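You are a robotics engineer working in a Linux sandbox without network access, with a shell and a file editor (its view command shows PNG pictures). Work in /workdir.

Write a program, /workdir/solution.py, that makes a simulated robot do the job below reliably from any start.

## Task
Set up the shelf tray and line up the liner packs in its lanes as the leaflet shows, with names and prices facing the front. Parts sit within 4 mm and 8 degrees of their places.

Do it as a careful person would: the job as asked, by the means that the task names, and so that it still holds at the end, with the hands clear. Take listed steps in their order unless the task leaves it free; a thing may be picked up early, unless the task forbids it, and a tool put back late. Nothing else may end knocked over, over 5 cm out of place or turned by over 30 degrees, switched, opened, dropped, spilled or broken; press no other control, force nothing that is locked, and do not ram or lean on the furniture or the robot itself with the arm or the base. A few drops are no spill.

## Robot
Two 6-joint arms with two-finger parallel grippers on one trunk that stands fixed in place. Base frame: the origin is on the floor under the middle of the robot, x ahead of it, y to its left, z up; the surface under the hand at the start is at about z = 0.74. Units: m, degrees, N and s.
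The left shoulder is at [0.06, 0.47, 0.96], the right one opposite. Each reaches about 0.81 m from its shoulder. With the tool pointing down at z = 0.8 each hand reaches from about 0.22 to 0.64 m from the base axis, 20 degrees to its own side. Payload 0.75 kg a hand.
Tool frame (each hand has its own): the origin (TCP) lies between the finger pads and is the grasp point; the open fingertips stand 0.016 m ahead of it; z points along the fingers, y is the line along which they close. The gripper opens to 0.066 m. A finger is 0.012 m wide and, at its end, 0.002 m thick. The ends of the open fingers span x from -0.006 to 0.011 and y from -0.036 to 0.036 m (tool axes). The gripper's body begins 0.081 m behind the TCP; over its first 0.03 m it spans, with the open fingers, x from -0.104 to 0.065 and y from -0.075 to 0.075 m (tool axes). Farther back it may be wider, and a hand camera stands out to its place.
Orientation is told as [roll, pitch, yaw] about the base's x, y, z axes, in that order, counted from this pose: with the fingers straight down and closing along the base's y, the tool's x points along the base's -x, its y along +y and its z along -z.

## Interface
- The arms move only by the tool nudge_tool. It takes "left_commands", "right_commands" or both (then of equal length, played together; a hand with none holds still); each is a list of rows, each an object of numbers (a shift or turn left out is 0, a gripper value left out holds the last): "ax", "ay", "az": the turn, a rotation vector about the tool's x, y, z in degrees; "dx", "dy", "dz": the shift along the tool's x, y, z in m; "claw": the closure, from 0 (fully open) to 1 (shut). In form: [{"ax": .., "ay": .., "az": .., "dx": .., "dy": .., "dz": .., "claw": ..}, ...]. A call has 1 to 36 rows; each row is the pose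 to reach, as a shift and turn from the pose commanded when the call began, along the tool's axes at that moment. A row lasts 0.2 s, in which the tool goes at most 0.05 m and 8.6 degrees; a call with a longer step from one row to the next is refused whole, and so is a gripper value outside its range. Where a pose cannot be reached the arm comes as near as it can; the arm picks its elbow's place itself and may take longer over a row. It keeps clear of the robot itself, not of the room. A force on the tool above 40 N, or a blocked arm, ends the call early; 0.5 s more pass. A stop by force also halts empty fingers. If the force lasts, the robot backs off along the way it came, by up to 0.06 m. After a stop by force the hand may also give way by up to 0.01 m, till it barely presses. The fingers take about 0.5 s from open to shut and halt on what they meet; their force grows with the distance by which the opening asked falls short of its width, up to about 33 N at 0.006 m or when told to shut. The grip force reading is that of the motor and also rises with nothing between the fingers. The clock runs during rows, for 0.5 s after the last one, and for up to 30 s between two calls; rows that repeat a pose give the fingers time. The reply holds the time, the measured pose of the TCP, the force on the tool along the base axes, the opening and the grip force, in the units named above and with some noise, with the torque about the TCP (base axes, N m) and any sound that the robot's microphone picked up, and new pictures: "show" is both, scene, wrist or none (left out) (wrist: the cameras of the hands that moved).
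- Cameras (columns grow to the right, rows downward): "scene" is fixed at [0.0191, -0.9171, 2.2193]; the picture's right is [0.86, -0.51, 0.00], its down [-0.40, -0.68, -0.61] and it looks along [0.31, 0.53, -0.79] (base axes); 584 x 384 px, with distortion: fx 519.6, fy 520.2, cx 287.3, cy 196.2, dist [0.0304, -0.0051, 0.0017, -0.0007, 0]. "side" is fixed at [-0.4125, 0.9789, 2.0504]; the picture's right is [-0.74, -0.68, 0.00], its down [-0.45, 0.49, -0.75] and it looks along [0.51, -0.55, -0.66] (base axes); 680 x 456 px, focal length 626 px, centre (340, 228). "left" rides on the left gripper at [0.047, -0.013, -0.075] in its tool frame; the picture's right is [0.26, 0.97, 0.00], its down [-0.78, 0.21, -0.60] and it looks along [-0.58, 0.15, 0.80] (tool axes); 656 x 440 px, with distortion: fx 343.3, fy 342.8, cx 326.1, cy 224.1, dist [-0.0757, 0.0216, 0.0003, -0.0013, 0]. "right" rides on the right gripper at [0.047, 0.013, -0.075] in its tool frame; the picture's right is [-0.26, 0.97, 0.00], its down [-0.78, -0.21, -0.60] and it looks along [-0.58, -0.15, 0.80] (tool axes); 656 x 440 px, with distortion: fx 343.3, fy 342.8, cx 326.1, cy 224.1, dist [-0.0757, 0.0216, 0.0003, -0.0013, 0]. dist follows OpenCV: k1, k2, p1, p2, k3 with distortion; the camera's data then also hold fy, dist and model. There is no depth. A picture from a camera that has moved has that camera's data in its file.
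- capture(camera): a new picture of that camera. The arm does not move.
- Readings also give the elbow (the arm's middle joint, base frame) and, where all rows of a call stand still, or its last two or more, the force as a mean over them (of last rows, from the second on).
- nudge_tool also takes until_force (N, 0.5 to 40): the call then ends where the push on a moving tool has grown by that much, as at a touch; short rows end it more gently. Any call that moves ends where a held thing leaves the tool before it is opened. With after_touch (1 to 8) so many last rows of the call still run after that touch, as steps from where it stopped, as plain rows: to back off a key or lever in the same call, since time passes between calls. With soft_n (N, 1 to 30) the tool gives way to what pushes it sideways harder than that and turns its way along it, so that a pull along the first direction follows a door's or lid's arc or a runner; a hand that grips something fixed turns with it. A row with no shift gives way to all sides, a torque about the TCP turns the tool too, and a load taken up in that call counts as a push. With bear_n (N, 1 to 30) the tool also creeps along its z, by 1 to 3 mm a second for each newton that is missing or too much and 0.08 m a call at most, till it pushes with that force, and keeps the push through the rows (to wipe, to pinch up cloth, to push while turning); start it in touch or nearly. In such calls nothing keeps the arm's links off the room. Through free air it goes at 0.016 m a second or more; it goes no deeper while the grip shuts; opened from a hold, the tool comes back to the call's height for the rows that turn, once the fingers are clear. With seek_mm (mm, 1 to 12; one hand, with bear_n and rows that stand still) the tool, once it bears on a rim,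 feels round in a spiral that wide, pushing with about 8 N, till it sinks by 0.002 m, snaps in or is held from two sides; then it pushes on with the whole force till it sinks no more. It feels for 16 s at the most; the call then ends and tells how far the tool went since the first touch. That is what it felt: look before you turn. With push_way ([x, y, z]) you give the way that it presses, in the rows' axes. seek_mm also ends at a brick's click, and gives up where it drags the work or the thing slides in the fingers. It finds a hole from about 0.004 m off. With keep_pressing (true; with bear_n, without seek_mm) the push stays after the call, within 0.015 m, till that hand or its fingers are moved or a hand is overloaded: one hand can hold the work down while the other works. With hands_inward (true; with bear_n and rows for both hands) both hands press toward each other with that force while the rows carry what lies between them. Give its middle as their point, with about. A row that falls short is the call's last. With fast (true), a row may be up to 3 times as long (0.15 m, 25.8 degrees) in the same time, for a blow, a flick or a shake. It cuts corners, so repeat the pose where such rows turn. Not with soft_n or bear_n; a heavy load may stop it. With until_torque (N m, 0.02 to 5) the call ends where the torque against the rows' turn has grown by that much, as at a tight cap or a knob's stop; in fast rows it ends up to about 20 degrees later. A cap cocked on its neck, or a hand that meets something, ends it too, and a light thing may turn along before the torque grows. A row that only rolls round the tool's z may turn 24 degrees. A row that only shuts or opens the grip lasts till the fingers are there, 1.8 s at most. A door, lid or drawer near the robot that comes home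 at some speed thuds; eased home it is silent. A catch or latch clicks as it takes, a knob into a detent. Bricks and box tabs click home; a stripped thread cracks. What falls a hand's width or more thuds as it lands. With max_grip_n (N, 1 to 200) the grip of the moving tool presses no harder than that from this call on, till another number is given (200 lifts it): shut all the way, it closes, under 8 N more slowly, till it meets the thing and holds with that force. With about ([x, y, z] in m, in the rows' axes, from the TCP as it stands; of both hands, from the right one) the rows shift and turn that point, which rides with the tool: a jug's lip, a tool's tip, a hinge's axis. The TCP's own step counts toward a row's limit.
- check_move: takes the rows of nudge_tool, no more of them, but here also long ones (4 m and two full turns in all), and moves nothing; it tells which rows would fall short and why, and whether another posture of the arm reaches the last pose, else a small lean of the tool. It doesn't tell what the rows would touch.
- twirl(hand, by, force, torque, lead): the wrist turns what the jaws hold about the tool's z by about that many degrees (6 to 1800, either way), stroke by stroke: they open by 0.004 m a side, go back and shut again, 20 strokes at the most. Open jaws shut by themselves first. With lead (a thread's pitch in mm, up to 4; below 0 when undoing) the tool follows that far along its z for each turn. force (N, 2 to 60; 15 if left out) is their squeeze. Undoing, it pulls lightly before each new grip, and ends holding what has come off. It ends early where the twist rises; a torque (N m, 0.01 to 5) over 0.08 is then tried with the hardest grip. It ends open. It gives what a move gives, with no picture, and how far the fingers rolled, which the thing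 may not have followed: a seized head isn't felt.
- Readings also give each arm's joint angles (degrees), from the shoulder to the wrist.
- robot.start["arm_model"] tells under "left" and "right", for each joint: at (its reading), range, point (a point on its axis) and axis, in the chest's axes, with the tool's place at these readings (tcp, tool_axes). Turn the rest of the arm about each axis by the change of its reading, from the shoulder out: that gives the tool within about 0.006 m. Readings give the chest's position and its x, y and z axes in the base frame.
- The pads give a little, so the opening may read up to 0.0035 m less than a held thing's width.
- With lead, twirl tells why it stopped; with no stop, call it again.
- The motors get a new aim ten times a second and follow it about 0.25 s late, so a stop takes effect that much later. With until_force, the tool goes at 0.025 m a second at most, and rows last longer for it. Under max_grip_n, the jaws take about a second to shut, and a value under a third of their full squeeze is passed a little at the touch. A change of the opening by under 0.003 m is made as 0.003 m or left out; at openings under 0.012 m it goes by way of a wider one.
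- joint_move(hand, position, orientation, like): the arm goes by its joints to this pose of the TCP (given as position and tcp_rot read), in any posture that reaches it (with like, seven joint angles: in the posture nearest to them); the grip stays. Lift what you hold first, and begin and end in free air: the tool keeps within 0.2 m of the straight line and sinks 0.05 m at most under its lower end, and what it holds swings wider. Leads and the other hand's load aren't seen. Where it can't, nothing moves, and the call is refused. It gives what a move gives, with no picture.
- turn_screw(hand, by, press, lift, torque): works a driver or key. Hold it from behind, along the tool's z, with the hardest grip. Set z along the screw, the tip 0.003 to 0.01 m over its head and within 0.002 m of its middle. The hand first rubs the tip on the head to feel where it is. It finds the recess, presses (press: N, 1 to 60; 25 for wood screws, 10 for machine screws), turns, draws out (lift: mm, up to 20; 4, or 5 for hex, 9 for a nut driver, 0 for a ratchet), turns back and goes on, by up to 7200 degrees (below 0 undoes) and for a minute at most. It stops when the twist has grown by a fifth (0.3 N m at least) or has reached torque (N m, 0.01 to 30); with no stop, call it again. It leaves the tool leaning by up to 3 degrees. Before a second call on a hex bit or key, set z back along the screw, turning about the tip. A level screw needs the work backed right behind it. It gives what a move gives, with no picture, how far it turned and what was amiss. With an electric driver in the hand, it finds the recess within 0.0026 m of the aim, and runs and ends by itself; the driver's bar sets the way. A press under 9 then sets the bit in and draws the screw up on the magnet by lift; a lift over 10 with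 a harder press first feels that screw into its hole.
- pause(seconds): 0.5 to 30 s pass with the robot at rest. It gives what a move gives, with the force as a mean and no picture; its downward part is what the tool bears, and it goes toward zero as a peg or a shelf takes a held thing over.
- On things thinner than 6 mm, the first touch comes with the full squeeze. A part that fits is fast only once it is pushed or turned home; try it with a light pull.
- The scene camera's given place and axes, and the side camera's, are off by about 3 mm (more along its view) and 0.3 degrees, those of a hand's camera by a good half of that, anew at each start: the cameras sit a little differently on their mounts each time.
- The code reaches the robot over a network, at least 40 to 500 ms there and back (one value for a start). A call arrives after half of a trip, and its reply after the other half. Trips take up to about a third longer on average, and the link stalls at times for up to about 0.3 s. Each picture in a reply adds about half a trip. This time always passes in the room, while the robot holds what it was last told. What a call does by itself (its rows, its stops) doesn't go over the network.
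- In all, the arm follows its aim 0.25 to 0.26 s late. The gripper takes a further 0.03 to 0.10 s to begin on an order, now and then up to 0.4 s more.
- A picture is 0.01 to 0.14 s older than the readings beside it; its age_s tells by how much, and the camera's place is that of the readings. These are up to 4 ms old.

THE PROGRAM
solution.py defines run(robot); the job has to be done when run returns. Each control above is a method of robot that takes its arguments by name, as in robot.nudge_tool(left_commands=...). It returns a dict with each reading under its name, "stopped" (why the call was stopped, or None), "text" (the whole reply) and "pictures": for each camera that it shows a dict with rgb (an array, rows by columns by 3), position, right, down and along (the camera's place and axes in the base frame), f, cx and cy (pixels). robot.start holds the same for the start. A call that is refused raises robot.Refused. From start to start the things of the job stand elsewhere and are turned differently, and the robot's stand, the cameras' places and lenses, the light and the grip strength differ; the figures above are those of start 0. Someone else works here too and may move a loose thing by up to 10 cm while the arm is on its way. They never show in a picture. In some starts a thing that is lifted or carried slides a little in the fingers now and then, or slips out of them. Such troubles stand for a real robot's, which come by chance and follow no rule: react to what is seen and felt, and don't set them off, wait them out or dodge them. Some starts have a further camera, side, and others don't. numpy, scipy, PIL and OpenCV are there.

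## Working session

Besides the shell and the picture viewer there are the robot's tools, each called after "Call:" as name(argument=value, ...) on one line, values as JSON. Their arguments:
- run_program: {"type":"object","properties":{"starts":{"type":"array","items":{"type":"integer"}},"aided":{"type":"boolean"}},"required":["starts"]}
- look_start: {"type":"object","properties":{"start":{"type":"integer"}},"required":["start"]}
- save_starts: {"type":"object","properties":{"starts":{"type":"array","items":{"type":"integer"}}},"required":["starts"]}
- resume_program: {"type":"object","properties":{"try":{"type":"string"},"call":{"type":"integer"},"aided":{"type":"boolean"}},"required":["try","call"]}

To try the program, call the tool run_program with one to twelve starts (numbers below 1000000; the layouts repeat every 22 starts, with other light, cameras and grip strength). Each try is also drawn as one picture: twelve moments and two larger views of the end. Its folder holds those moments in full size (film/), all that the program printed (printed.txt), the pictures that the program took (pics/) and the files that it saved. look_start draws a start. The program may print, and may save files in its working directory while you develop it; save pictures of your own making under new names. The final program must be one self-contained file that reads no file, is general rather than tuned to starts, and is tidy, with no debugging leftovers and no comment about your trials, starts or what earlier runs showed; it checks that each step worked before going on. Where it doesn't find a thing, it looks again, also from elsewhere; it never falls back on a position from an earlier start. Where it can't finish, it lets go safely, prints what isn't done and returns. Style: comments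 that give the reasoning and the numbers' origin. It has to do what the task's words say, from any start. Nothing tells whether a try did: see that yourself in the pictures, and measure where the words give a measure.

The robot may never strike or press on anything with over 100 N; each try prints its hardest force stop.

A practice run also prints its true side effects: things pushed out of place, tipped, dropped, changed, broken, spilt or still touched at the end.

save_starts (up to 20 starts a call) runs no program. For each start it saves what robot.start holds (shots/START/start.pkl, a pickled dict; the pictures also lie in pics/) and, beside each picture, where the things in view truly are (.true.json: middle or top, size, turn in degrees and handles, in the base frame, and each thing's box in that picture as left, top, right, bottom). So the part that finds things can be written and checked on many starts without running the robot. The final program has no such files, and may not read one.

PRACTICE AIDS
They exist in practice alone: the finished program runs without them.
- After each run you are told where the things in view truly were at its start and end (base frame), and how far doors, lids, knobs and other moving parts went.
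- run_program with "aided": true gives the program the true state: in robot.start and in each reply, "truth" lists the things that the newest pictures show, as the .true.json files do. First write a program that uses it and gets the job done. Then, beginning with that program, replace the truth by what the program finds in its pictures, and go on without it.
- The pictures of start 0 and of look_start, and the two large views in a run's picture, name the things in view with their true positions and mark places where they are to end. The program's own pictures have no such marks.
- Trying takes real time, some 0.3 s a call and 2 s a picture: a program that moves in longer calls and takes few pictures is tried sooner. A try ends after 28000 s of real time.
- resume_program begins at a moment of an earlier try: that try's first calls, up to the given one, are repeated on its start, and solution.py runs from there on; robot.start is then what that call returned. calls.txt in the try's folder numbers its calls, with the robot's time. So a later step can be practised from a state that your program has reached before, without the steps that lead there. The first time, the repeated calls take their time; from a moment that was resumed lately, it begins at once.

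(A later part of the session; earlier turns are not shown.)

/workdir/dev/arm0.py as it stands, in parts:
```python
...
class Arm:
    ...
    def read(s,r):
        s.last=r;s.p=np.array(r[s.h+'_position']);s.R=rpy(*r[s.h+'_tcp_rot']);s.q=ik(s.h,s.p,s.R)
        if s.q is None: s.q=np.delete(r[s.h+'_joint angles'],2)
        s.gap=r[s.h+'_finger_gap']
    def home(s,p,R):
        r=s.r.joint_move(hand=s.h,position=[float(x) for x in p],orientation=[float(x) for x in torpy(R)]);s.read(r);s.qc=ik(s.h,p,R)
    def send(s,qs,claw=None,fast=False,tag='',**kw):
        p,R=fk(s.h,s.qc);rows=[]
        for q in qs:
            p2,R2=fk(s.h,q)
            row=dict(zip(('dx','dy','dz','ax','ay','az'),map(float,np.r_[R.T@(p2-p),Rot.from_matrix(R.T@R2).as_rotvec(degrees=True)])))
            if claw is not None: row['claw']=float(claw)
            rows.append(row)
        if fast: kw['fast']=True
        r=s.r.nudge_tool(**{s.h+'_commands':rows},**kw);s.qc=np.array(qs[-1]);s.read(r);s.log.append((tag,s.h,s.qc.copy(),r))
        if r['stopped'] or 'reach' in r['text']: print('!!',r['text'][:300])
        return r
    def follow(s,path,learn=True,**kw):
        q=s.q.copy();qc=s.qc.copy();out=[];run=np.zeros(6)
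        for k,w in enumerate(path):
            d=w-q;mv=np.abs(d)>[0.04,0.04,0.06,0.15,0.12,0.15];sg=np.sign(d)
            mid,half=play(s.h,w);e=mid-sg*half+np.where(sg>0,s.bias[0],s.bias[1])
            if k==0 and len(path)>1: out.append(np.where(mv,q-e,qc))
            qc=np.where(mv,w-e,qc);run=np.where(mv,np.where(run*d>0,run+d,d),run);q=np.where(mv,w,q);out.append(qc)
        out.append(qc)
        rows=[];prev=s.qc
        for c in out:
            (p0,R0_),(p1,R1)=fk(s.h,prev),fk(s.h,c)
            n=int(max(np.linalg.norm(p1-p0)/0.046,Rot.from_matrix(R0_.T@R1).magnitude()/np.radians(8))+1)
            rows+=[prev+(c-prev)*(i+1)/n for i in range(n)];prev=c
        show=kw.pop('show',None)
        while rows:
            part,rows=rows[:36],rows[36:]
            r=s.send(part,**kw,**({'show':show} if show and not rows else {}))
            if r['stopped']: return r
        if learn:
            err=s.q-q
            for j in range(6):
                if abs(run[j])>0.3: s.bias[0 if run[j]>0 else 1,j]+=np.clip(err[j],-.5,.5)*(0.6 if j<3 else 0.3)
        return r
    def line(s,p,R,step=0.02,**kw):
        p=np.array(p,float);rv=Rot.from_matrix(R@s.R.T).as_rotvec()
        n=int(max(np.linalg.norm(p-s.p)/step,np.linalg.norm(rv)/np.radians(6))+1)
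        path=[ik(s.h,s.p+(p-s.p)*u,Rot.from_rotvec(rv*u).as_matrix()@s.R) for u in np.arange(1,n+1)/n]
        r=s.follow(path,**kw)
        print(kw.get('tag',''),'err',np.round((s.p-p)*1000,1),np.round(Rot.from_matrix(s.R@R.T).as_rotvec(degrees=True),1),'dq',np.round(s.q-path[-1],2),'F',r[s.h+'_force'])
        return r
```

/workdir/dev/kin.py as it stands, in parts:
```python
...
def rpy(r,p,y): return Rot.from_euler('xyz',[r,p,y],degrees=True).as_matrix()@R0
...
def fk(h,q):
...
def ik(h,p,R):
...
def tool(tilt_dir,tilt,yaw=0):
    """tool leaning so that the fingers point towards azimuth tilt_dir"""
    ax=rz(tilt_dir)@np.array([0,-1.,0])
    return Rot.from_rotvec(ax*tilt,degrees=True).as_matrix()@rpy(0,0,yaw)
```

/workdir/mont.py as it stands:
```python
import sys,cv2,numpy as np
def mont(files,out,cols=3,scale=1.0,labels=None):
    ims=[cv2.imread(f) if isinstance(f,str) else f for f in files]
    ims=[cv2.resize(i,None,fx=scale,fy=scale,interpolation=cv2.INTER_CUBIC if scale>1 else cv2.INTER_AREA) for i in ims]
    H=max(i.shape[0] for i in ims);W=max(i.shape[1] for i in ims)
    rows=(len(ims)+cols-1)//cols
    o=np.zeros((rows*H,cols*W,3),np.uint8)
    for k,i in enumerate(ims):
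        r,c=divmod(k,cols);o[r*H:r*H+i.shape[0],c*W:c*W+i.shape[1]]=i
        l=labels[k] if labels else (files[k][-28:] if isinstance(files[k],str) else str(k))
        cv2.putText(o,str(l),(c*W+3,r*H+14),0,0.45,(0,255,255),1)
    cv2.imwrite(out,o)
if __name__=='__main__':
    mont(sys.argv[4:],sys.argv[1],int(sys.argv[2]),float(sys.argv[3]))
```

Call:
run_program(starts=[0], aided=true)

```text
start 0: the program ran to its end; ended at 35 s after 14 calls; force stops 0; side effects: none; picture: runs/005_start0/film.png
truly, at the start (base frame, m): lane divider middle [0.588, -0.11, 0.769], turned -90.0 degrees; lane divider middle [0.588, -0.16, 0.769], turned -90.0 degrees; lane divider middle [0.588, -0.21, 0.769], turned -90.0 degrees; tall back plate middle [0.588, -0.263, 0.783], turned 0.0 degrees; low front fence middle [0.588, -0.32, 0.767], turned 0.0 degrees; plain liner pack middle [0.641, 0.423, 0.778], turned -109.0 degrees; plain liner pack middle [0.658, 0.215, 0.778], turned -86.0 degrees; plain liner pack middle [0.553, 0.32, 0.778], turned -90.0 degrees; plain liner pack middle [0.434, 0.328, 0.778], turned 33.0 degrees; price ticket middle [0.418, -0.26, 0.766], turned -90.0 degrees; rose liner pack middle [0.658, 0.32, 0.778], turned -96.0 degrees; rose liner pack middle [0.553, 0.425, 0.778], turned -92.0 degrees; rose liner pack middle [0.553, 0.215, 0.778], turned -91.0 degrees; rose liner pack middle [0.448, 0.215, 0.778], turned -96.0 degrees; price ticket middle [0.418, -0.15, 0.766], turned -90.0 degrees; shelf tray middle [0.55, 0.05, 0.757], turned -90.0 degrees
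truly, at the end (base frame, m): lane divider middle [0.588, -0.11, 0.769], turned -90.0 degrees; lane divider middle [0.588, -0.16, 0.769], turned -90.0 degrees; lane divider middle [0.588, -0.21, 0.769], turned -90.0 degrees; tall back plate middle [0.588, -0.263, 0.783], turned 0.0 degrees; low front fence middle [0.588, -0.32, 0.767], turned 0.0 degrees; plain liner pack middle [0.641, 0.423, 0.778], turned -109.0 degrees; plain liner pack middle [0.658, 0.215, 0.778], turned -86.0 degrees; plain liner pack middle [0.553, 0.32, 0.778], turned -90.0 degrees; plain liner pack middle [0.434, 0.328, 0.778], turned 33.0 degrees; price ticket middle [0.418, -0.26, 0.766], turned -90.0 degrees; rose liner pack middle [0.658, 0.32, 0.778], turned -96.0 degrees; rose liner pack middle [0.553, 0.425, 0.778], turned -92.0 degrees; rose liner pack middle [0.553, 0.215, 0.778], turned -91.0 degrees; rose liner pack middle [0.448, 0.215, 0.778], turned -96.0 degrees; price ticket middle [0.418, -0.15, 0.766], turned -90.0 degrees; shelf tray middle [0.483, 0.056, 0.757], turned -87.0 degrees
above err [-0.2  0.  -0.7] [ 0.1 -0.2  0.1] dq [ 0.09 -0.03  0.2  -0.22 -0.26  0.28] F [-16.2, 13.7, 2.0]
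above2 err [-0.6  2.1 -2.2] [0.2 0.5 0.1] dq [-0.2   0.2   0.09  0.19  0.23 -0.18] F [-6.0, 4.2, 3.4]
d1 err [ 0.6 -1.1  1.1] [-0.1 -0.1  0.1] dq [ 0.05  0.02 -0.27  0.01  0.11  0.14] F [6.1, -3.6, 6.1]
d2 err [ 0.7  1.5 -0.3] [0.  0.  0.2] dq [-0.18 -0.05  0.16 -0.   -0.11  0.02] F [1.5, -2.0, 5.6]
0.0095 [0.4567 0.1377 0.7732] 32.9
[([0.55, 0.05, 0.757], -90.0, 0)]
pull err [ 8.6  3.6 -0.4] [-0.1 -0.9  1.1] dq [-0.75  0.3  -0.5  -0.64 -0.53  0.7 ] F [27.1, -17.3, -10.7]
[([0.537, 0.055, 0.757], -88.0, 0)]
0.0095
pull err [ 9.2  4.6 -0.3] [-0.3 -0.8  2.2] dq [-1.    0.16 -0.25 -0.45 -0.69  1.46] F [24.3, -14.1, -10.1]
[([0.515, 0.06, 0.757], -87.0, 0)]
0.0095
pull err [9.7 4.3 0. ] [-0.2 -0.6  2.4] dq [-1.09  0.27 -0.53 -0.4  -0.29  1.55] F [22.6, -13.6, -11.5]
[([0.493, 0.063, 0.757], -85.0, 0)]
0.0099
pull err [10.4  3.4 -0.3] [-0.2 -0.6  2.7] dq [-1.13  0.41 -0.72 -0.44 -0.22  1.86] F [22.7, -15.7, -11.2]
[([0.472, 0.065, 0.757], -83.0, 0)]
0.0103
push err [-11.   -5.4  -0.4] [ 0.1  1.  -2.1] dq [ 1.04 -0.3   0.69  0.64  0.45 -1.38] F [-28.4, 16.1, 7.5]
[([0.534, 0.038, 0.757], -93.0, 0)]
pull err [ 8.4  2.6 -0.2] [-0.1 -0.6  1.7] dq [-0.81  0.36 -0.66 -0.49 -0.18  1.19] F [21.9, -16.8, -12.5]
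[([0.483, 0.056, 0.757], -87.0, 0)]
 err [ 0.  -1.1  2. ] [-0.  -0.1 -0.1] dq [ 0.13 -0.04 -0.35 -0.08  0.32  0.05] F [-1.2, 3.3, -9.7]
[([0.483, 0.056, 0.757], -87.0, 0)]
```

```bash
cd /workdir; ls runs/005_start0/pics; python3 mont.py v/m.png 2 1 runs/005_start0/pics/{003,005,006,010}_left.png
```

```text
000_left.json
000_left.png
000_right.json
000_right.png
000_scene.json
000_scene.png
000_side.json
000_side.png
003_left.json
003_left.png
006_left.json
006_left.png
007_left.json
007_left.png
010_left.json
010_left.png
013_left.json
013_left.png
015_left.json
015_left.png
016_left.json
016_left.png
019_left.json
019_left.png
019_scene.json
019_scene.png[ WARN:0@0.017] global loadsave.cpp:275 findDecoder imread_('runs/005_start0/pics/005_left.png'): can't open/read file: check file path/integrity
Traceback (most recent call last):
  File "/workdir/mont.py", line 14, in <module>
    mont(sys.argv[4:],sys.argv[1],int(sys.argv[2]),float(sys.argv[3]))
    ~~~~^^^^^^^^^^^^^^^^^^^^^^^^^^^^^^^^^^^^^^^^^^^^^^^^^^^^^^^^^^^^^^
  File "/workdir/mont.py", line 4, in mont
    ims=[cv2.resize(i,None,fx=scale,fy=scale,interpolation=cv2.INTER_CUBIC if scale>1 else cv2.INTER_AREA) for i in ims]
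         ~~~~~~~~~~^^^^^^^^^^^^^^^^^^^^^^^^^^^^^^^^^^^^^^^^^^^^^^^^^^^^^^^^^^^^^^^^^^^^^^^^^^^^^^^^^^^^^^^
cv2.error: OpenCV(4.12.0) /io/opencv/modules/imgproc/src/resize.cpp:4208: error: (-215:Assertion failed) !ssize.empty() in function 'resize'
```

View /workdir/v/m.png

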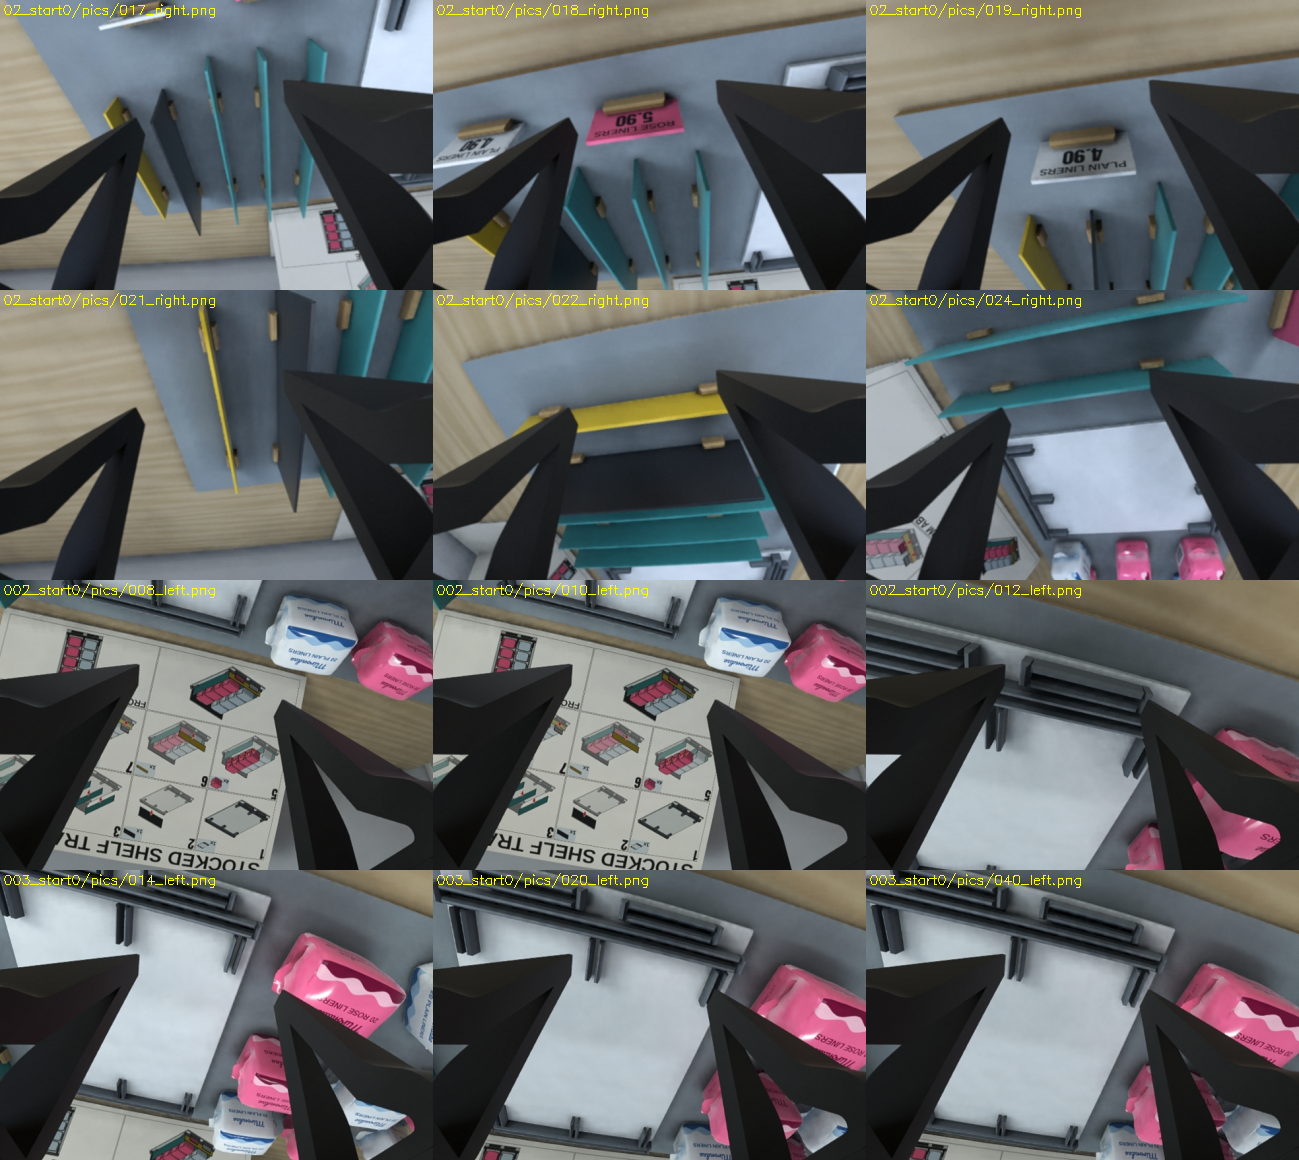

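View /workdir/runs/005_start0/film.png

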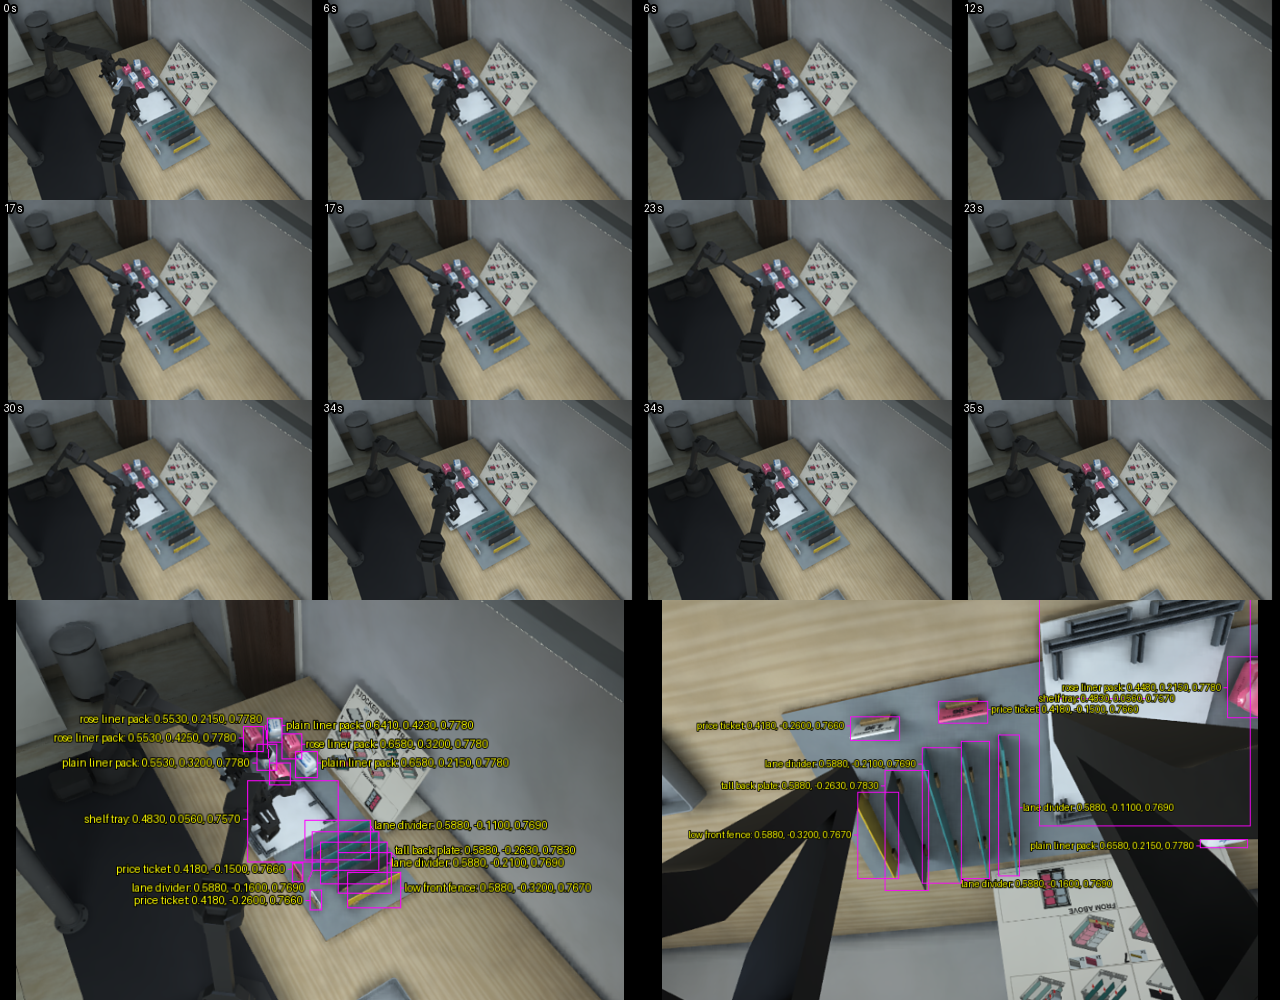

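```bash
cd /workdir; python3 mont.py v/m.png 2 1 runs/005_start0/pics/{003,006,007,013}_left.png
```

```text
(no output)
```

View /workdir/v/m.png

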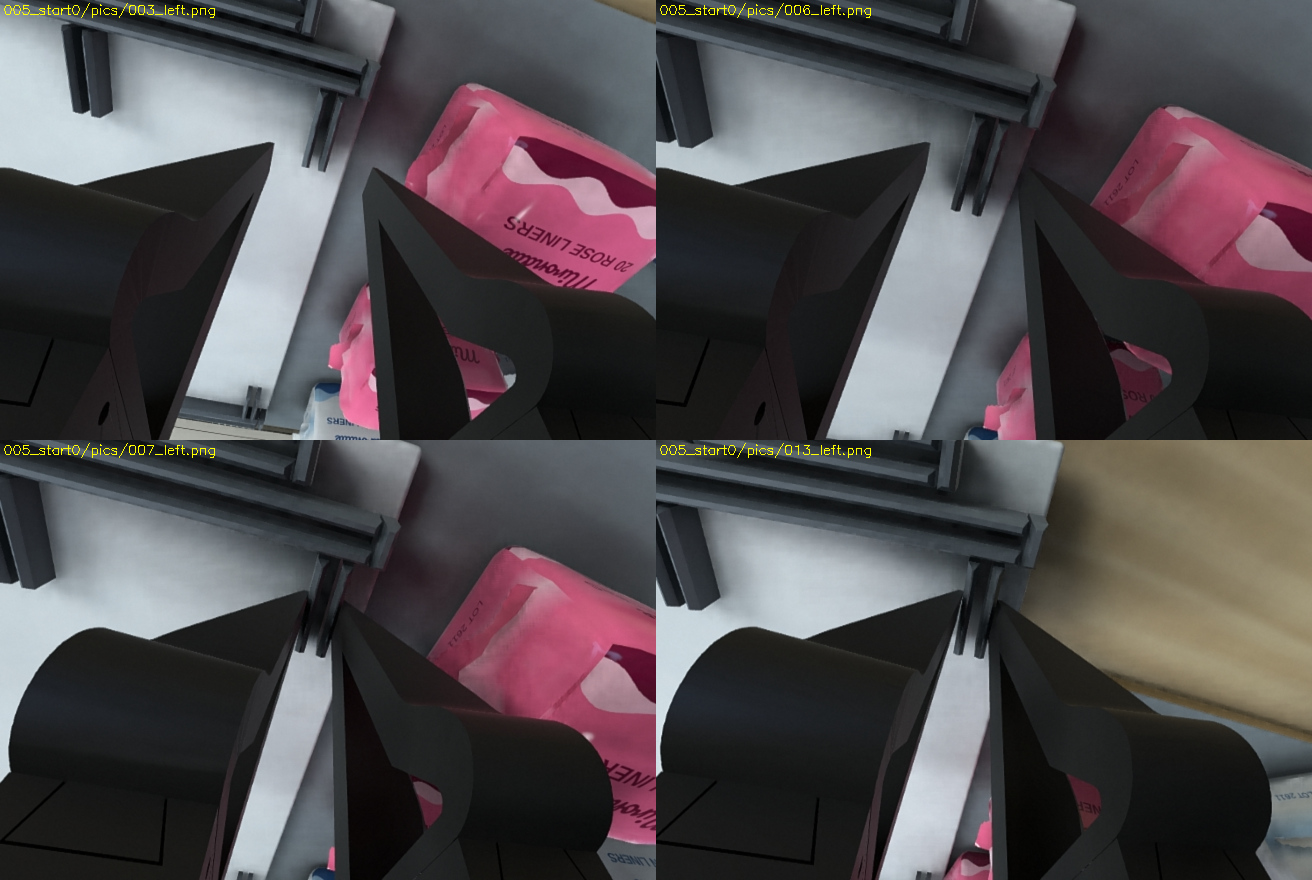

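```bash
cd /workdir; python3 - <<'E'
import pickle,numpy as np
for i in range(20):
    s=pickle.load(open(f'shots/{i}/start.pkl','rb'))
    print(i,[k for k in s if 'chest' in k] if i==0 else '',s['chest position'],s['chest axes'][0],s['arm_model']['right']['point'][1],s['arm_model']['left']['point'][1],s['left_position'],s['right_position'],np.round(s['pictures']['scene']['position'],2),s['pictures']['scene']['rgb'].shape,s['pictures']['left']['rgb'].shape,s['pictures']['left']['f'])
E
cat dev/kin.py dev/arm0.py > solution.py; cat >> solution.py <<'E'
import pickle
CAM={'left':(np.array([0.047,-0.013,-0.075]),np.array([[0.26,0.97,0],[-0.78,0.21,-0.6],[-0.58,0.15,0.8]]).T),'right':(np.array([0.047,0.013,-0.075]),np.array([[-0.26,0.97,0],[-0.78,-0.21,-0.6],[-0.58,-0.15,0.8]]).T)}
def vis(h,p,R,P):
    q=((P-p)@R-CAM[h][0])@CAM[h][1]; u=q[:,0]/q[:,2]*343;v=q[:,1]/q[:,2]*343
    return (q[:,2]>0)&(abs(u)<320)&(abs(v)<210)&((v<-70)|(abs(u)<100+np.maximum(v,0)*0.3))
def run(robot):
    log=[];rs=np.random.RandomState(2)
    y0=[t['centre'][1] for t in robot.start['truth'] if 'tray' in t['name']][0]
    P=np.array([[0.55+x,y0+y,0.76] for x in(-.13,-.09,.11,.14) for y in(-.1,-.05,0,.05,.1)])
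    A={h:Arm(robot,h,log) for h in('left','right')}
    def joint(a,q,**kw):
        n=int(np.abs(q-a.q).max()/5)+1
        return a.follow([a.q+(q-a.q)*(i+1)/n for i in range(n)],**kw)
    try:
        for h,o,sg in(('left','right',1),('right','left',-1)):
            A[o].home([0.3,-sg*0.5,1.05],rpy(0,0,0)); a=A[h]; a.home([0.4,sg*0.2,1.0],rpy(0,0,0))
            for k in range(22):
                while True:
                    p=np.array([rs.uniform(.33,.62),y0+sg*rs.uniform(-.08,.2),rs.uniform(.87,.98)]); R=tool(-sg*rs.uniform(-10,100),rs.uniform(0,45),rs.uniform(-100,100))
                    q=ik(h,p,R)
                    if q is None or not(q[1]<64 and q[2]>26 and 20<q[4]<115 and abs(q[3])<80 and abs(q[5])<150): continue
                    if min(fk(h,a.q+(q-a.q)*u)[0][2] for u in np.linspace(0,1,9))<0.865: continue
                    if vis(h,p,R,P).sum()>=9: break
                joint(a,q,show='wrist',tag='cal')
                if k%4==1: joint(a,q+rs.choice([-1,1],6)*1.0,show='wrist',tag='cal')
        a,b=A['right'],A['left']
        a.home([0.3,-0.4,1.05],rpy(0,0,0))
        b.home([0.45,0.1,0.90],rpy(0,0,0))
        a.home([0.42,-0.08,0.93],rpy(0,0,80))
        a.line([0.43,-0.06,0.86],tool(90,15,90))
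        for yaw in(0,-45,-90,60,90):
            b.line([0.45,0.1,0.88],rpy(0,0,yaw),claw=0.0)
            a.send([a.qc],show='wrist',tag='grip')
            if yaw in(-90,90):
                b.send([b.qc]*4,claw=1.0);a.send([a.qc],show='wrist',tag='grip')
        for c in(0,0.25,0.5,0.75,0.95):
            b.send([b.qc]*4,claw=c,show='wrist',tag='own')
    finally:
        pickle.dump(log,open('log.pkl','wb'))
E
```

```text
0 ['chest position', 'chest axes'] [0.0, 0.0001, 0.9602] [1.0, 0.0004, 0.0] [0.06, -0.47, 0.0] [0.06, 0.47, 0.0] [0.3288, 0.1313, 1.0429] [0.3236, -0.1441, 1.0483] [ 0.02 -0.92  2.22] (384, 584, 3) (440, 656, 3) 343.3
1  [0.0, -0.0, 0.9602] [1.0, 0.0, 0.0] [0.06, -0.47, 0.0] [0.06, 0.47, 0.0] [0.3417, 0.0931, 1.006] [0.478, -0.3436, 0.9913] [0.14 0.75 1.45] (384, 584, 3) (440, 656, 3) 343.3
2  [-0.0002, -0.0, 0.96] [1.0, 0.0, 0.0] [0.06, -0.47, 0.0] [0.06, 0.47, 0.0] [0.3391, 0.1024, 1.0259] [0.3587, -0.2151, 1.0113] [-0.12 -0.68  1.84] (384, 584, 3) (440, 656, 3) 343.3
3  [-0.0001, -0.0, 0.9602] [1.0, 0.0, 0.0] [0.06, -0.47, 0.0] [0.06, 0.47, 0.0] [0.3595, 0.6784, 1.0547] [0.3125, -0.1661, 1.0869] [0.12 0.77 1.7 ] (384, 584, 3) (440, 656, 3) 343.3
4  [-0.0001, 0.0001, 0.96] [1.0, 0.0, 0.0] [0.06, -0.47, 0.0] [0.06, 0.47, 0.0] [0.336, 0.7051, 0.9992] [0.3199, -0.153, 1.0464] [0.02 0.75 1.69] (384, 584, 3) (440, 656, 3) 343.3
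5  [0.0, 0.0, 0.96] [1.0, 0.0, 0.0] [0.06, -0.47, 0.0] [0.06, 0.47, 0.0] [0.3356, 0.1123, 1.02] [0.3143, -0.7287, 0.9921] [ 0.02 -1.02  1.98] (384, 584, 3) (440, 656, 3) 343.3
6  [0.0001, -0.0001, 0.9602] [1.0, 0.0, 0.0] [0.06, -0.47, 0.0] [0.06, 0.47, 0.0] [0.3377, 0.7061, 1.0584] [0.3168, -0.159, 1.0807] [ 0.21 -0.68  1.43] (384, 584, 3) (440, 656, 3) 343.3
7  [-0.0002, -0.0, 0.9599] [1.0, 0.0, 0.0] [0.06, -0.47, 0.0] [0.06, 0.47, 0.0] [0.3382, 0.7027, 1.006] [0.3122, -0.7306, 0.9984] [0.03 0.99 2.02] (384, 584, 3) (440, 656, 3) 343.3
8  [-0.0, -0.0002, 0.9601] [1.0, 0.0004, 0.0] [0.06, -0.47, 0.0] [0.06, 0.47, 0.0] [0.2709, 0.1031, 1.0775] [0.365, -0.2047, 1.0372] [ 0.27 -0.47  1.66] (384, 584, 3) (440, 656, 3) 343.3
9  [0.0001, 0.0001, 0.96] [1.0, 0.0, 0.0] [0.06, -0.47, 0.0] [0.06, 0.47, 0.0] [0.342, 0.0924, 1.0359] [0.3778, -0.1794, 1.0113] [0.28 0.86 1.4 ] (384, 584, 3) (440, 656, 3) 343.3
10  [0.0, -0.0, 0.9597] [1.0, 0.0, 0.0] [0.06, -0.47, 0.0] [0.06, 0.47, 0.0] [0.3363, 0.7036, 0.9864] [0.3087, -0.1744, 1.0761] [0.05 1.07 1.91] (384, 584, 3) (440, 656, 3) 343.3
11  [-0.0002, 0.0002, 0.9598] [1.0, 0.0004, 0.0] [0.06, -0.47, 0.0] [0.06, 0.47, 0.0] [0.3502, 0.0535, 1.0116] [0.3928, -0.2542, 1.0038] [ 0.48 -0.72  1.56] (384, 584, 3) (440, 656, 3) 343.3
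12  [-0.0, -0.0, 0.9601] [1.0, 0.0004, 0.0] [0.06, -0.47, 0.0] [0.06, 0.47, 0.0] [0.3361, 0.7039, 0.9926] [0.3788, -0.1763, 0.9979] [ 0.52 -0.63  1.56] (384, 584, 3) (440, 656, 3) 343.3
13  [0.0001, 0.0001, 0.96] [1.0, 0.0, 0.0] [0.06, -0.47, 0.0] [0.06, 0.47, 0.0] [0.324, 0.1432, 1.0251] [0.3735, -0.1885, 0.9791] [-0.18  0.87  2.28] (384, 584, 3) (440, 656, 3) 343.3
14  [0.0001, 0.0, 0.9599] [1.0, 0.0, 0.0] [0.06, -0.47, 0.0] [0.06, 0.47, 0.0] [0.3425, 0.0911, 1.0411] [0.3308, -0.1265, 1.0444] [ 0.32 -0.71  1.43] (384, 584, 3) (440, 656, 3) 343.3
15  [0.0, 0.0, 0.96] [1.0, 0.0, 0.0] [0.06, -0.47, 0.0] [0.06, 0.47, 0.0] [0.3309, 0.1271, 1.027] [0.3708, -0.1929, 1.0154] [ 0.14 -0.7   1.91] (384, 584, 3) (440, 656, 3) 343.3
16  [0.0001, -0.0, 0.96] [1.0, 0.0, 0.0] [0.06, -0.47, 0.0] [0.06, 0.47, 0.0] [0.3346, 0.7055, 0.9844] [0.3595, -0.2139, 1.0636] [-0.15  0.79  2.03] (384, 584, 3) (440, 656, 3) 343.3
17  [-0.0002, 0.0002, 0.9599] [1.0, 0.0004, 0.0] [0.06, -0.47, 0.0] [0.06, 0.47, 0.0] [0.3313, 0.1237, 1.0038] [0.3157, -0.1618, 1.0632] [0.01 0.74 1.94] (384, 584, 3) (440, 656, 3) 343.3
18  [-0.0001, -0.0001, 0.9601] [1.0, 0.0004, 0.0] [0.06, -0.47, 0.0] [0.06, 0.47, 0.0] [0.3578, 0.6796, 1.0579] [0.3425, -0.2403, 1.0847] [-0.48  1.15  2.1 ] (384, 584, 3) (440, 656, 3) 343.3
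19  [0.0, -0.0, 0.9601] [1.0, 0.0, 0.0] [0.06, -0.47, 0.0] [0.06, 0.47, 0.0] [0.3434, 0.0862, 1.0147] [0.3503, -0.2281, 1.0264] [-0.34  0.95  2.11] (384, 584, 3) (440, 656, 3) 343.3
```

Call:
run_program(starts=[0,5], aided=true)

```text
start 0: the program crashed; ended at 99 s after 30 calls; force stops 2, the hardest at 40 N; side effects: none; picture: runs/006_start0/film.png
truly, at the start (base frame, m): lane divider middle [0.588, -0.11, 0.769], turned -90.0 degrees; lane divider middle [0.588, -0.16, 0.769], turned -90.0 degrees; lane divider middle [0.588, -0.21, 0.769], turned -90.0 degrees; tall back plate middle [0.588, -0.263, 0.783], turned 0.0 degrees; low front fence middle [0.588, -0.32, 0.767], turned 0.0 degrees; plain liner pack middle [0.641, 0.423, 0.778], turned -109.0 degrees; plain liner pack middle [0.658, 0.215, 0.778], turned -86.0 degrees; plain liner pack middle [0.553, 0.32, 0.778], turned -90.0 degrees; plain liner pack middle [0.434, 0.328, 0.778], turned 33.0 degrees; price ticket middle [0.418, -0.26, 0.766], turned -90.0 degrees; rose liner pack middle [0.658, 0.32, 0.778], turned -96.0 degrees; rose liner pack middle [0.553, 0.425, 0.778], turned -92.0 degrees; rose liner pack middle [0.553, 0.215, 0.778], turned -91.0 degrees; rose liner pack middle [0.448, 0.215, 0.778], turned -96.0 degrees; price ticket middle [0.418, -0.15, 0.766], turned -90.0 degrees; shelf tray middle [0.55, 0.05, 0.757], turned -90.0 degrees
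truly, at the end (base frame, m): lane divider middle [0.588, -0.11, 0.769], turned -90.0 degrees; lane divider middle [0.588, -0.16, 0.769], turned -90.0 degrees; lane divider middle [0.588, -0.21, 0.769], turned -90.0 degrees; tall back plate middle [0.588, -0.263, 0.783], turned 0.0 degrees; low front fence middle [0.588, -0.32, 0.767], turned 0.0 degrees; plain liner pack middle [0.641, 0.423, 0.778], turned -109.0 degrees; plain liner pack middle [0.658, 0.215, 0.778], turned -86.0 degrees; plain liner pack middle [0.553, 0.32, 0.778], turned -90.0 degrees; plain liner pack middle [0.434, 0.328, 0.778], turned 33.0 degrees; price ticket middle [0.418, -0.26, 0.766], turned -90.0 degrees; rose liner pack middle [0.658, 0.32, 0.778], turned -96.0 degrees; rose liner pack middle [0.553, 0.425, 0.778], turned -92.0 degrees; rose liner pack middle [0.553, 0.215, 0.778], turned -91.0 degrees; rose liner pack middle [0.448, 0.215, 0.778], turned -96.0 degrees; price ticket middle [0.418, -0.15, 0.766], turned -90.0 degrees; shelf tray middle [0.55, 0.05, 0.757], turned -90.0 degrees
8.5]
left_force: [-23.6, 13.3, -7.8]
left_torque: [-0.18, -0.32, 0.01]
left_finger_gap: 0.0661
left_grasp_force: 0.1
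left_joint angles: [28.3, 49.9, 0.0, 32.7, 10.0, 86.5, -0.9]
left_elbow: [0.2959, 0.3431, 1.1081]
rig
!! time: 92.7
left_position: [0.5818, 0.1408, 0.9616]
left_tcp_rot: [-6.5, -14.2, -41.8]
left_force: [-9.8, 5.4, -0.5]
left_torque: [-0.3, -0.29, 0.08]
left_finger_gap: 0.0661
left_grasp_force: 0.1
left_joint angles: [29.2, 58.6, 0.0, 14.3, 9.5, 94.7, -11.6]
left_elbow: [0.311, 0.33, 1.0659]
left hand 
!! time: 95.3
left_position: [0.579, 0.1353, 0.9625]
left_tcp_rot: [-4.2, -15.1, -50.6]
left_force: [-1.7, 2.2, 2.9]
left_torque: [0.13, 0.39, -0.03]
left_finger_gap: 0.0661
left_grasp_force: 0.1
left_joint angles: [29.8, 58.9, 0.0, 13.6, 9.3, 94.9, -19.5]
left_elbow: [0.309, 0.327, 1.0637]
left hand o
!! time: 97.2
left_position: [0.5735, 0.1447, 0.9356]
left_tcp_rot: [-6.0, -12.4, -41.9]
left_force: [-26.4, 15.3, -8.2]
left_torque: [-0.26, -0.31, 0.04]
left_finger_gap: 0.0661
left_grasp_force: 0.0
left_joint angles: [29.6, 51.3, 0.0, 33.2, 8.6, 84.8, -13.1]
left_elbow: [0.2961, 0.3361, 1.101]
right
!! time: 98.6
left_position: [0.5797, 0.1348, 0.9444]
left_tcp_rot: [-4.2, -14.2, -51.5]
left_force: [-16.5, 9.8, -2.5]
left_torque: [0.05, -0.08, 0.07]
left_finger_gap: 0.0661
left_grasp_force: 0.0
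left_joint angles: [29.9, 57.9, 0.0, 18.9, 9.0, 91.5, -20.9]
left_elbow: [0.3081, 0.3281, 1.069]
left ha
Traceback (most recent call last):
  File "solution.py", line 119, in run
    joint(a,q,show='wrist',tag='cal')
    ~~~~~^^^^^^^^^^^^^^^^^^^^^^^^^^^^
  File "solution.py", line 108, in joint
    return a.follow([a.q+(q-a.q)*(i+1)/n for i in range(n)],**kw)
           ~~~~~~~~^^^^^^^^^^^^^^^^^^^^^^^^^^^^^^^^^^^^^^^^^^^^^^
  File "solution.py", line 82, in follow
    r=s.send(part,**kw,**({'show':show} if show and not rows else {}))
  File "solution.py", line 63, in send
    r=s.r.nudge_tool(**{s.h+'_commands':rows},**kw);s.qc=np.array(qs[-1]);s.read(r);s.log.append((tag,s.h,s.qc.copy(),r))
Refused: row 9 steps farther than a row can; nothing moved

start 5: the program crashed; ended at 0 s after 0 calls; force stops 0; side effects: none; picture: runs/006_start5/film.png
truly, at the start (base frame, m): lane divider middle [0.588, -0.11, 0.769], turned -90.0 degrees; lane divider middle [0.588, -0.16, 0.769], turned -90.0 degrees; lane divider middle [0.588, -0.21, 0.769], turned -90.0 degrees; tall back plate middle [0.588, -0.264, 0.783], turned 0.0 degrees; low front fence middle [0.588, -0.32, 0.767], turned 0.0 degrees; plain liner pack middle [0.658, 0.425, 0.778], turned -86.0 degrees; plain liner pack middle [0.64, 0.22, 0.778], turned 49.0 degrees; plain liner pack middle [0.553, 0.329, 0.778], turned -44.0 degrees; plain liner pack middle [0.448, 0.32, 0.778], turned -93.0 degrees; price ticket middle [0.418, -0.26, 0.766], turned -90.0 degrees; rose liner pack middle [0.675, 0.312, 0.778], turned -169.0 degrees; rose liner pack middle [0.553, 0.425, 0.778], turned -92.0 degrees; rose liner pack middle [0.553, 0.215, 0.778], turned -91.0 degrees; rose liner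 pack middle [0.448, 0.215, 0.778], turned -96.0 degrees; price ticket middle [0.418, -0.15, 0.766], turned -90.0 degrees; security tag middle [0.248, -0.64, 0.75], turned -110.0 degrees
truly, at the end (base frame, m): lane divider middle [0.588, -0.11, 0.769], turned -90.0 degrees; lane divider middle [0.588, -0.16, 0.769], turned -90.0 degrees; lane divider middle [0.588, -0.21, 0.769], turned -90.0 degrees; tall back plate middle [0.588, -0.264, 0.783], turned 0.0 degrees; low front fence middle [0.588, -0.32, 0.767], turned 0.0 degrees; plain liner pack middle [0.658, 0.425, 0.778], turned -86.0 degrees; plain liner pack middle [0.64, 0.22, 0.778], turned 49.0 degrees; plain liner pack middle [0.553, 0.329, 0.778], turned -44.0 degrees; plain liner pack middle [0.448, 0.32, 0.778], turned -93.0 degrees; price ticket middle [0.418, -0.26, 0.766], turned -90.0 degrees; rose liner pack middle [0.675, 0.312, 0.778], turned -169.0 degrees; rose liner pack middle [0.553, 0.425, 0.778], turned -92.0 degrees; rose liner pack middle [0.553, 0.215, 0.778], turned -91.0 degrees; rose liner pack middle [0.448, 0.215, 0.778], turned -96.0 degrees; price ticket middle [0.418, -0.15, 0.766], turned -90.0 degrees; security tag middle [0.248, -0.64, 0.75], turned -110.0 degrees
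Traceback (most recent call last):
  File "solution.py", line 103, in run
    y0=[t['centre'][1] for t in robot.start['truth'] if 'tray' in t['name']][0]
       ~~~~~~~~~~~~~~~~~~~~~~~~~~~~~~~~~~~~~~~~~~~~~~~~~~~~~~~~~~~~~~~~~~~~~^^^
IndexError: list index out of range
```

```bash
cd /workdir; python3 - <<'E'
import pickle,sys
sys.path.insert(0,'dev')
from kin import *
np.set_printoptions(precision=1,suppress=True,linewidth=200)
L=pickle.load(open('runs/006_start0/log.pkl','rb'))
for t,h,qc,r in L:
    q=np.delete(r[h+'_joint angles'],2)
    print(qc,q-qc,r[h+'_force'],round(np.linalg.norm(r[h+'_force'])),r['stopped'],[l for l in r['text'].split('\n') if not l.startswith(('left_','right_','time','chest'))][:3] if (r['stopped'] or 'reach' in r['text']) else '')
E
```

```text
[ 40.3  12.2 114.6  51.8  27.8  -2.8] [-0.2  2.2 -0.3 -0.6  0.5  0.5] [14.2, -10.7, -3.8] 18 None 
[50.7 19.9 94.8 -9.  58.4 25. ] [-0.1  0.4  0.4  0.3  0.  -0.2] [-9.9, 14.6, -1.2] 18 None 
[49.4 16.7 94.  -7.6 56.8 26. ] [ 0.2  2.4  0.7  0.1  0.3 -0.3] [-1.4, 0.6, -7.6] 8 None 
[42.  13.6 99.9 12.7 21.4 41.4] [ 0.   2.4 -0.2 -0.1  0.5 -0.1] [13.9, -13.1, -1.1] 19 None 
[53.8 27.3 68.3 -0.6 82.4  2.8] [-0.   0.5  0.5 -0.  -0.   0.3] [-13.0, 19.8, -6.4] 25 None 
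[ 26.   -8.7 118.8  26.7  53.6  66.3] [ 0.1  1.7 -0.3 -0.2  0.4 -0.1] [13.1, -6.1, 2.2] 15 None 
[ 49.4   6.6 112.2  -2.4  41.2  20.6] [-0.1  0.2  0.6  0.1  0.5  0. ] [-9.6, 12.0, -0.3] 15 None 
[ 48.2   7.6 114.1  -1.   40.2  19.6] [ 0.1  0.1 -0.2 -0.1  0.5 -0.2] [1.8, -3.5, 8.0] 9 None 
[ 23.9  34.1  78.8  38.8  55.5 -68.8] [ 0.   0.2  1.1 -0.  -0.4 -0.2] [-19.4, 7.8, 0.4] 21 None 
[37.5 46.2 49.2 15.8 72.6 42.2] [-0.1  0.6  0.6  0.2 -0.1 -0.4] [-2.8, 3.4, 2.7] 5 None 
[ 35.3  17.4  90.8 -15.9  45.9  41.7] [ 0.1  2.5 -0.4  0.6  0.6 -0.2] [16.4, -12.5, 0.2] 21 None 
[36.3 34.3 69.3 -2.3 71.  -8.4] [-0.2  0.5  0.7  0.2 -0.2  0.1] [-14.0, 9.7, -1.2] 17 None 
[35.  31.1 71.3 -3.5 69.5 -9.5] [ 0.1  2.9 -0.4  0.2  0.6 -0.1] [20.5, -15.0, -0.1] 25 None 
[58.8 41.6 56.2 -9.8 72.2 55.4] [-0.1  0.4  0.7  0.4 -0.  -0.4] [-14.9, 24.4, -4.3] 29 None 
[57.7 31.  62.1 -1.2 83.9 29.3] [ 0.1  2.6 -0.  -0.  -0.2  0.3] [11.2, -19.4, 0.6] 22 None 
[ 50.9  43.7  59.9  -9.   43.7 111.2] [ 0.   0.4  0.7  0.2  0.6 -0.3] [-15.8, 18.7, 0.0] 24 None 
[ 37.4   2.7 122.    8.1  41.8 -27.9] [-0.1  1.8 -0.1  0.2  0.2 -0.2] [12.0, -10.1, -2.0] 16 None 
[ 36.6   1.7 123.1   9.   43.4 -26.5] [ 0.1  1.7 -0.1 -0.2 -0.3 -0.1] [11.2, -9.1, -4.1] 15 None 
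[ 34.3  14.   96.9  30.2  37.6 100.8] [ 0.1  0.2  1.1  0.1  0.  -0.4] [-13.3, 9.9, -0.3] 17 None 
[ 33.2  33.9  76.6 -13.1  52.2 -16. ] [ 0.2  0.4  0.9  0.  -0.2  0.4] [-16.8, 12.2, 0.9] 21 None 
[ 25.8  51.1  29.5  11.2  88.3 -27.9] [ 0.2  1.  -0.2 -0.5  0.5  0.3] [-31.9, 15.4, -8.4] 36 None 
[ 38.3  36.9  48.4   6.8  75.7 108.7] [ -10.    13.   -15.7    3.2   10.8 -109.6] [-23.6, 13.3, -7.8] 28 stopped in row 8 (left hand): the force on the tool passed its limit at 40 N (the readings are from after the stop); the commanded pose is now the measured one ["left joints allow a turn about the tool's z of: [170.0, -170.0]", 'stops so far: 1, the hardest at 40 N', 'stopped in row 8 (left hand): the force on the tool passed its limit at 40 N (the readings are from after the stop); the commanded pose is now the measured one']
[ 37.3  37.9  49.4   7.9  76.7 109.7] [  -8.1   20.7  -35.1    1.6   18.  -121.3] [-9.8, 5.4, -0.5] 11 None ['left hand out of reach, approached as far as the arm can: row 3 (row 3: the arm is stretched; short by 0.01 m and 8.0 degrees)', "left joints allow a turn about the tool's z of: [160.0, -180.0]", 'stops so far: 1, the hardest at 40 N']
[ 37.3  37.9  49.4   7.9  76.7 109.7] [  -8.1   20.7  -35.2    1.6   18.  -121.3] [-9.6, 4.9, 0.3] 11 None 
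[42.6 47.9 31.4  9.  90.6 92.5] [ -12.8   11.   -17.8    0.3    4.3 -112. ] [-1.7, 2.2, 2.9] 4 None ['left hand out of reach, approached as far as the arm can: row 2 (row 2: the arm is stretched; short by 0.006 m and 7.0 degrees)', "left joints allow a turn about the tool's z of: [150.0, -190.0]", 'stops so far: 1, the hardest at 40 N']
[ 43.8  47.2  32.9   9.   90.3 102.4] [ -14.2    4.1    0.3   -0.4   -5.5 -115.5] [-26.4, 15.3, -8.2] 32 stopped in row 3 (left hand): the force on the tool passed its limit at 40 N (the readings are from after the stop); the commanded pose is now the measured one ["left joints allow a turn about the tool's z of: [160.0, -180.0]", 'stops so far: 2, the hardest at 40 N', 'stopped in row 3 (left hand): the force on the tool passed its limit at 40 N (the readings are from after the stop); the commanded pose is now the measured one']
[ 56.8  36.7  67.2 -15.8  60.   91.2] [ -26.9   21.2  -48.3   24.8   31.5 -112.1] [-16.5, 9.8, -2.5] 19 None ['left hand out of reach, approached as far as the arm can: row 2 (row 2: the arm is stretched; short by 0.01 m and 6.0 degrees)', "left joints allow a turn about the tool's z of: [150.0, -190.0]", 'stops so far: 2, the hardest at 40 N']
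```

```bash
cd /workdir; python3 - <<'E'
s=open('solution.py').read()
a=open('dev/arm0.py').read()
old="if r['stopped'] or 'reach' in r['text']: print('!!',r['text'][:300])"
new="if r['stopped'] or 'reach' in r['text']: print('!!',r['stopped'],s.q);s.qc=s.q.copy()"
open('dev/arm0.py','w').write(a.replace(old,new).replace('/0.046','/0.04').replace('np.radians(8))','np.radians(7.5))'))
s=s.replace(old,new).replace('/0.046','/0.04').replace('np.radians(8))','np.radians(7.5))')
s=s.replace("y0=[t['centre'][1] for t in robot.start['truth'] if 'tray' in t['name']][0]","y0=0.05").replace('q[2]>26','q[2]>43')
open('solution.py','w').write(s)
E
```

```text
(no output)
```

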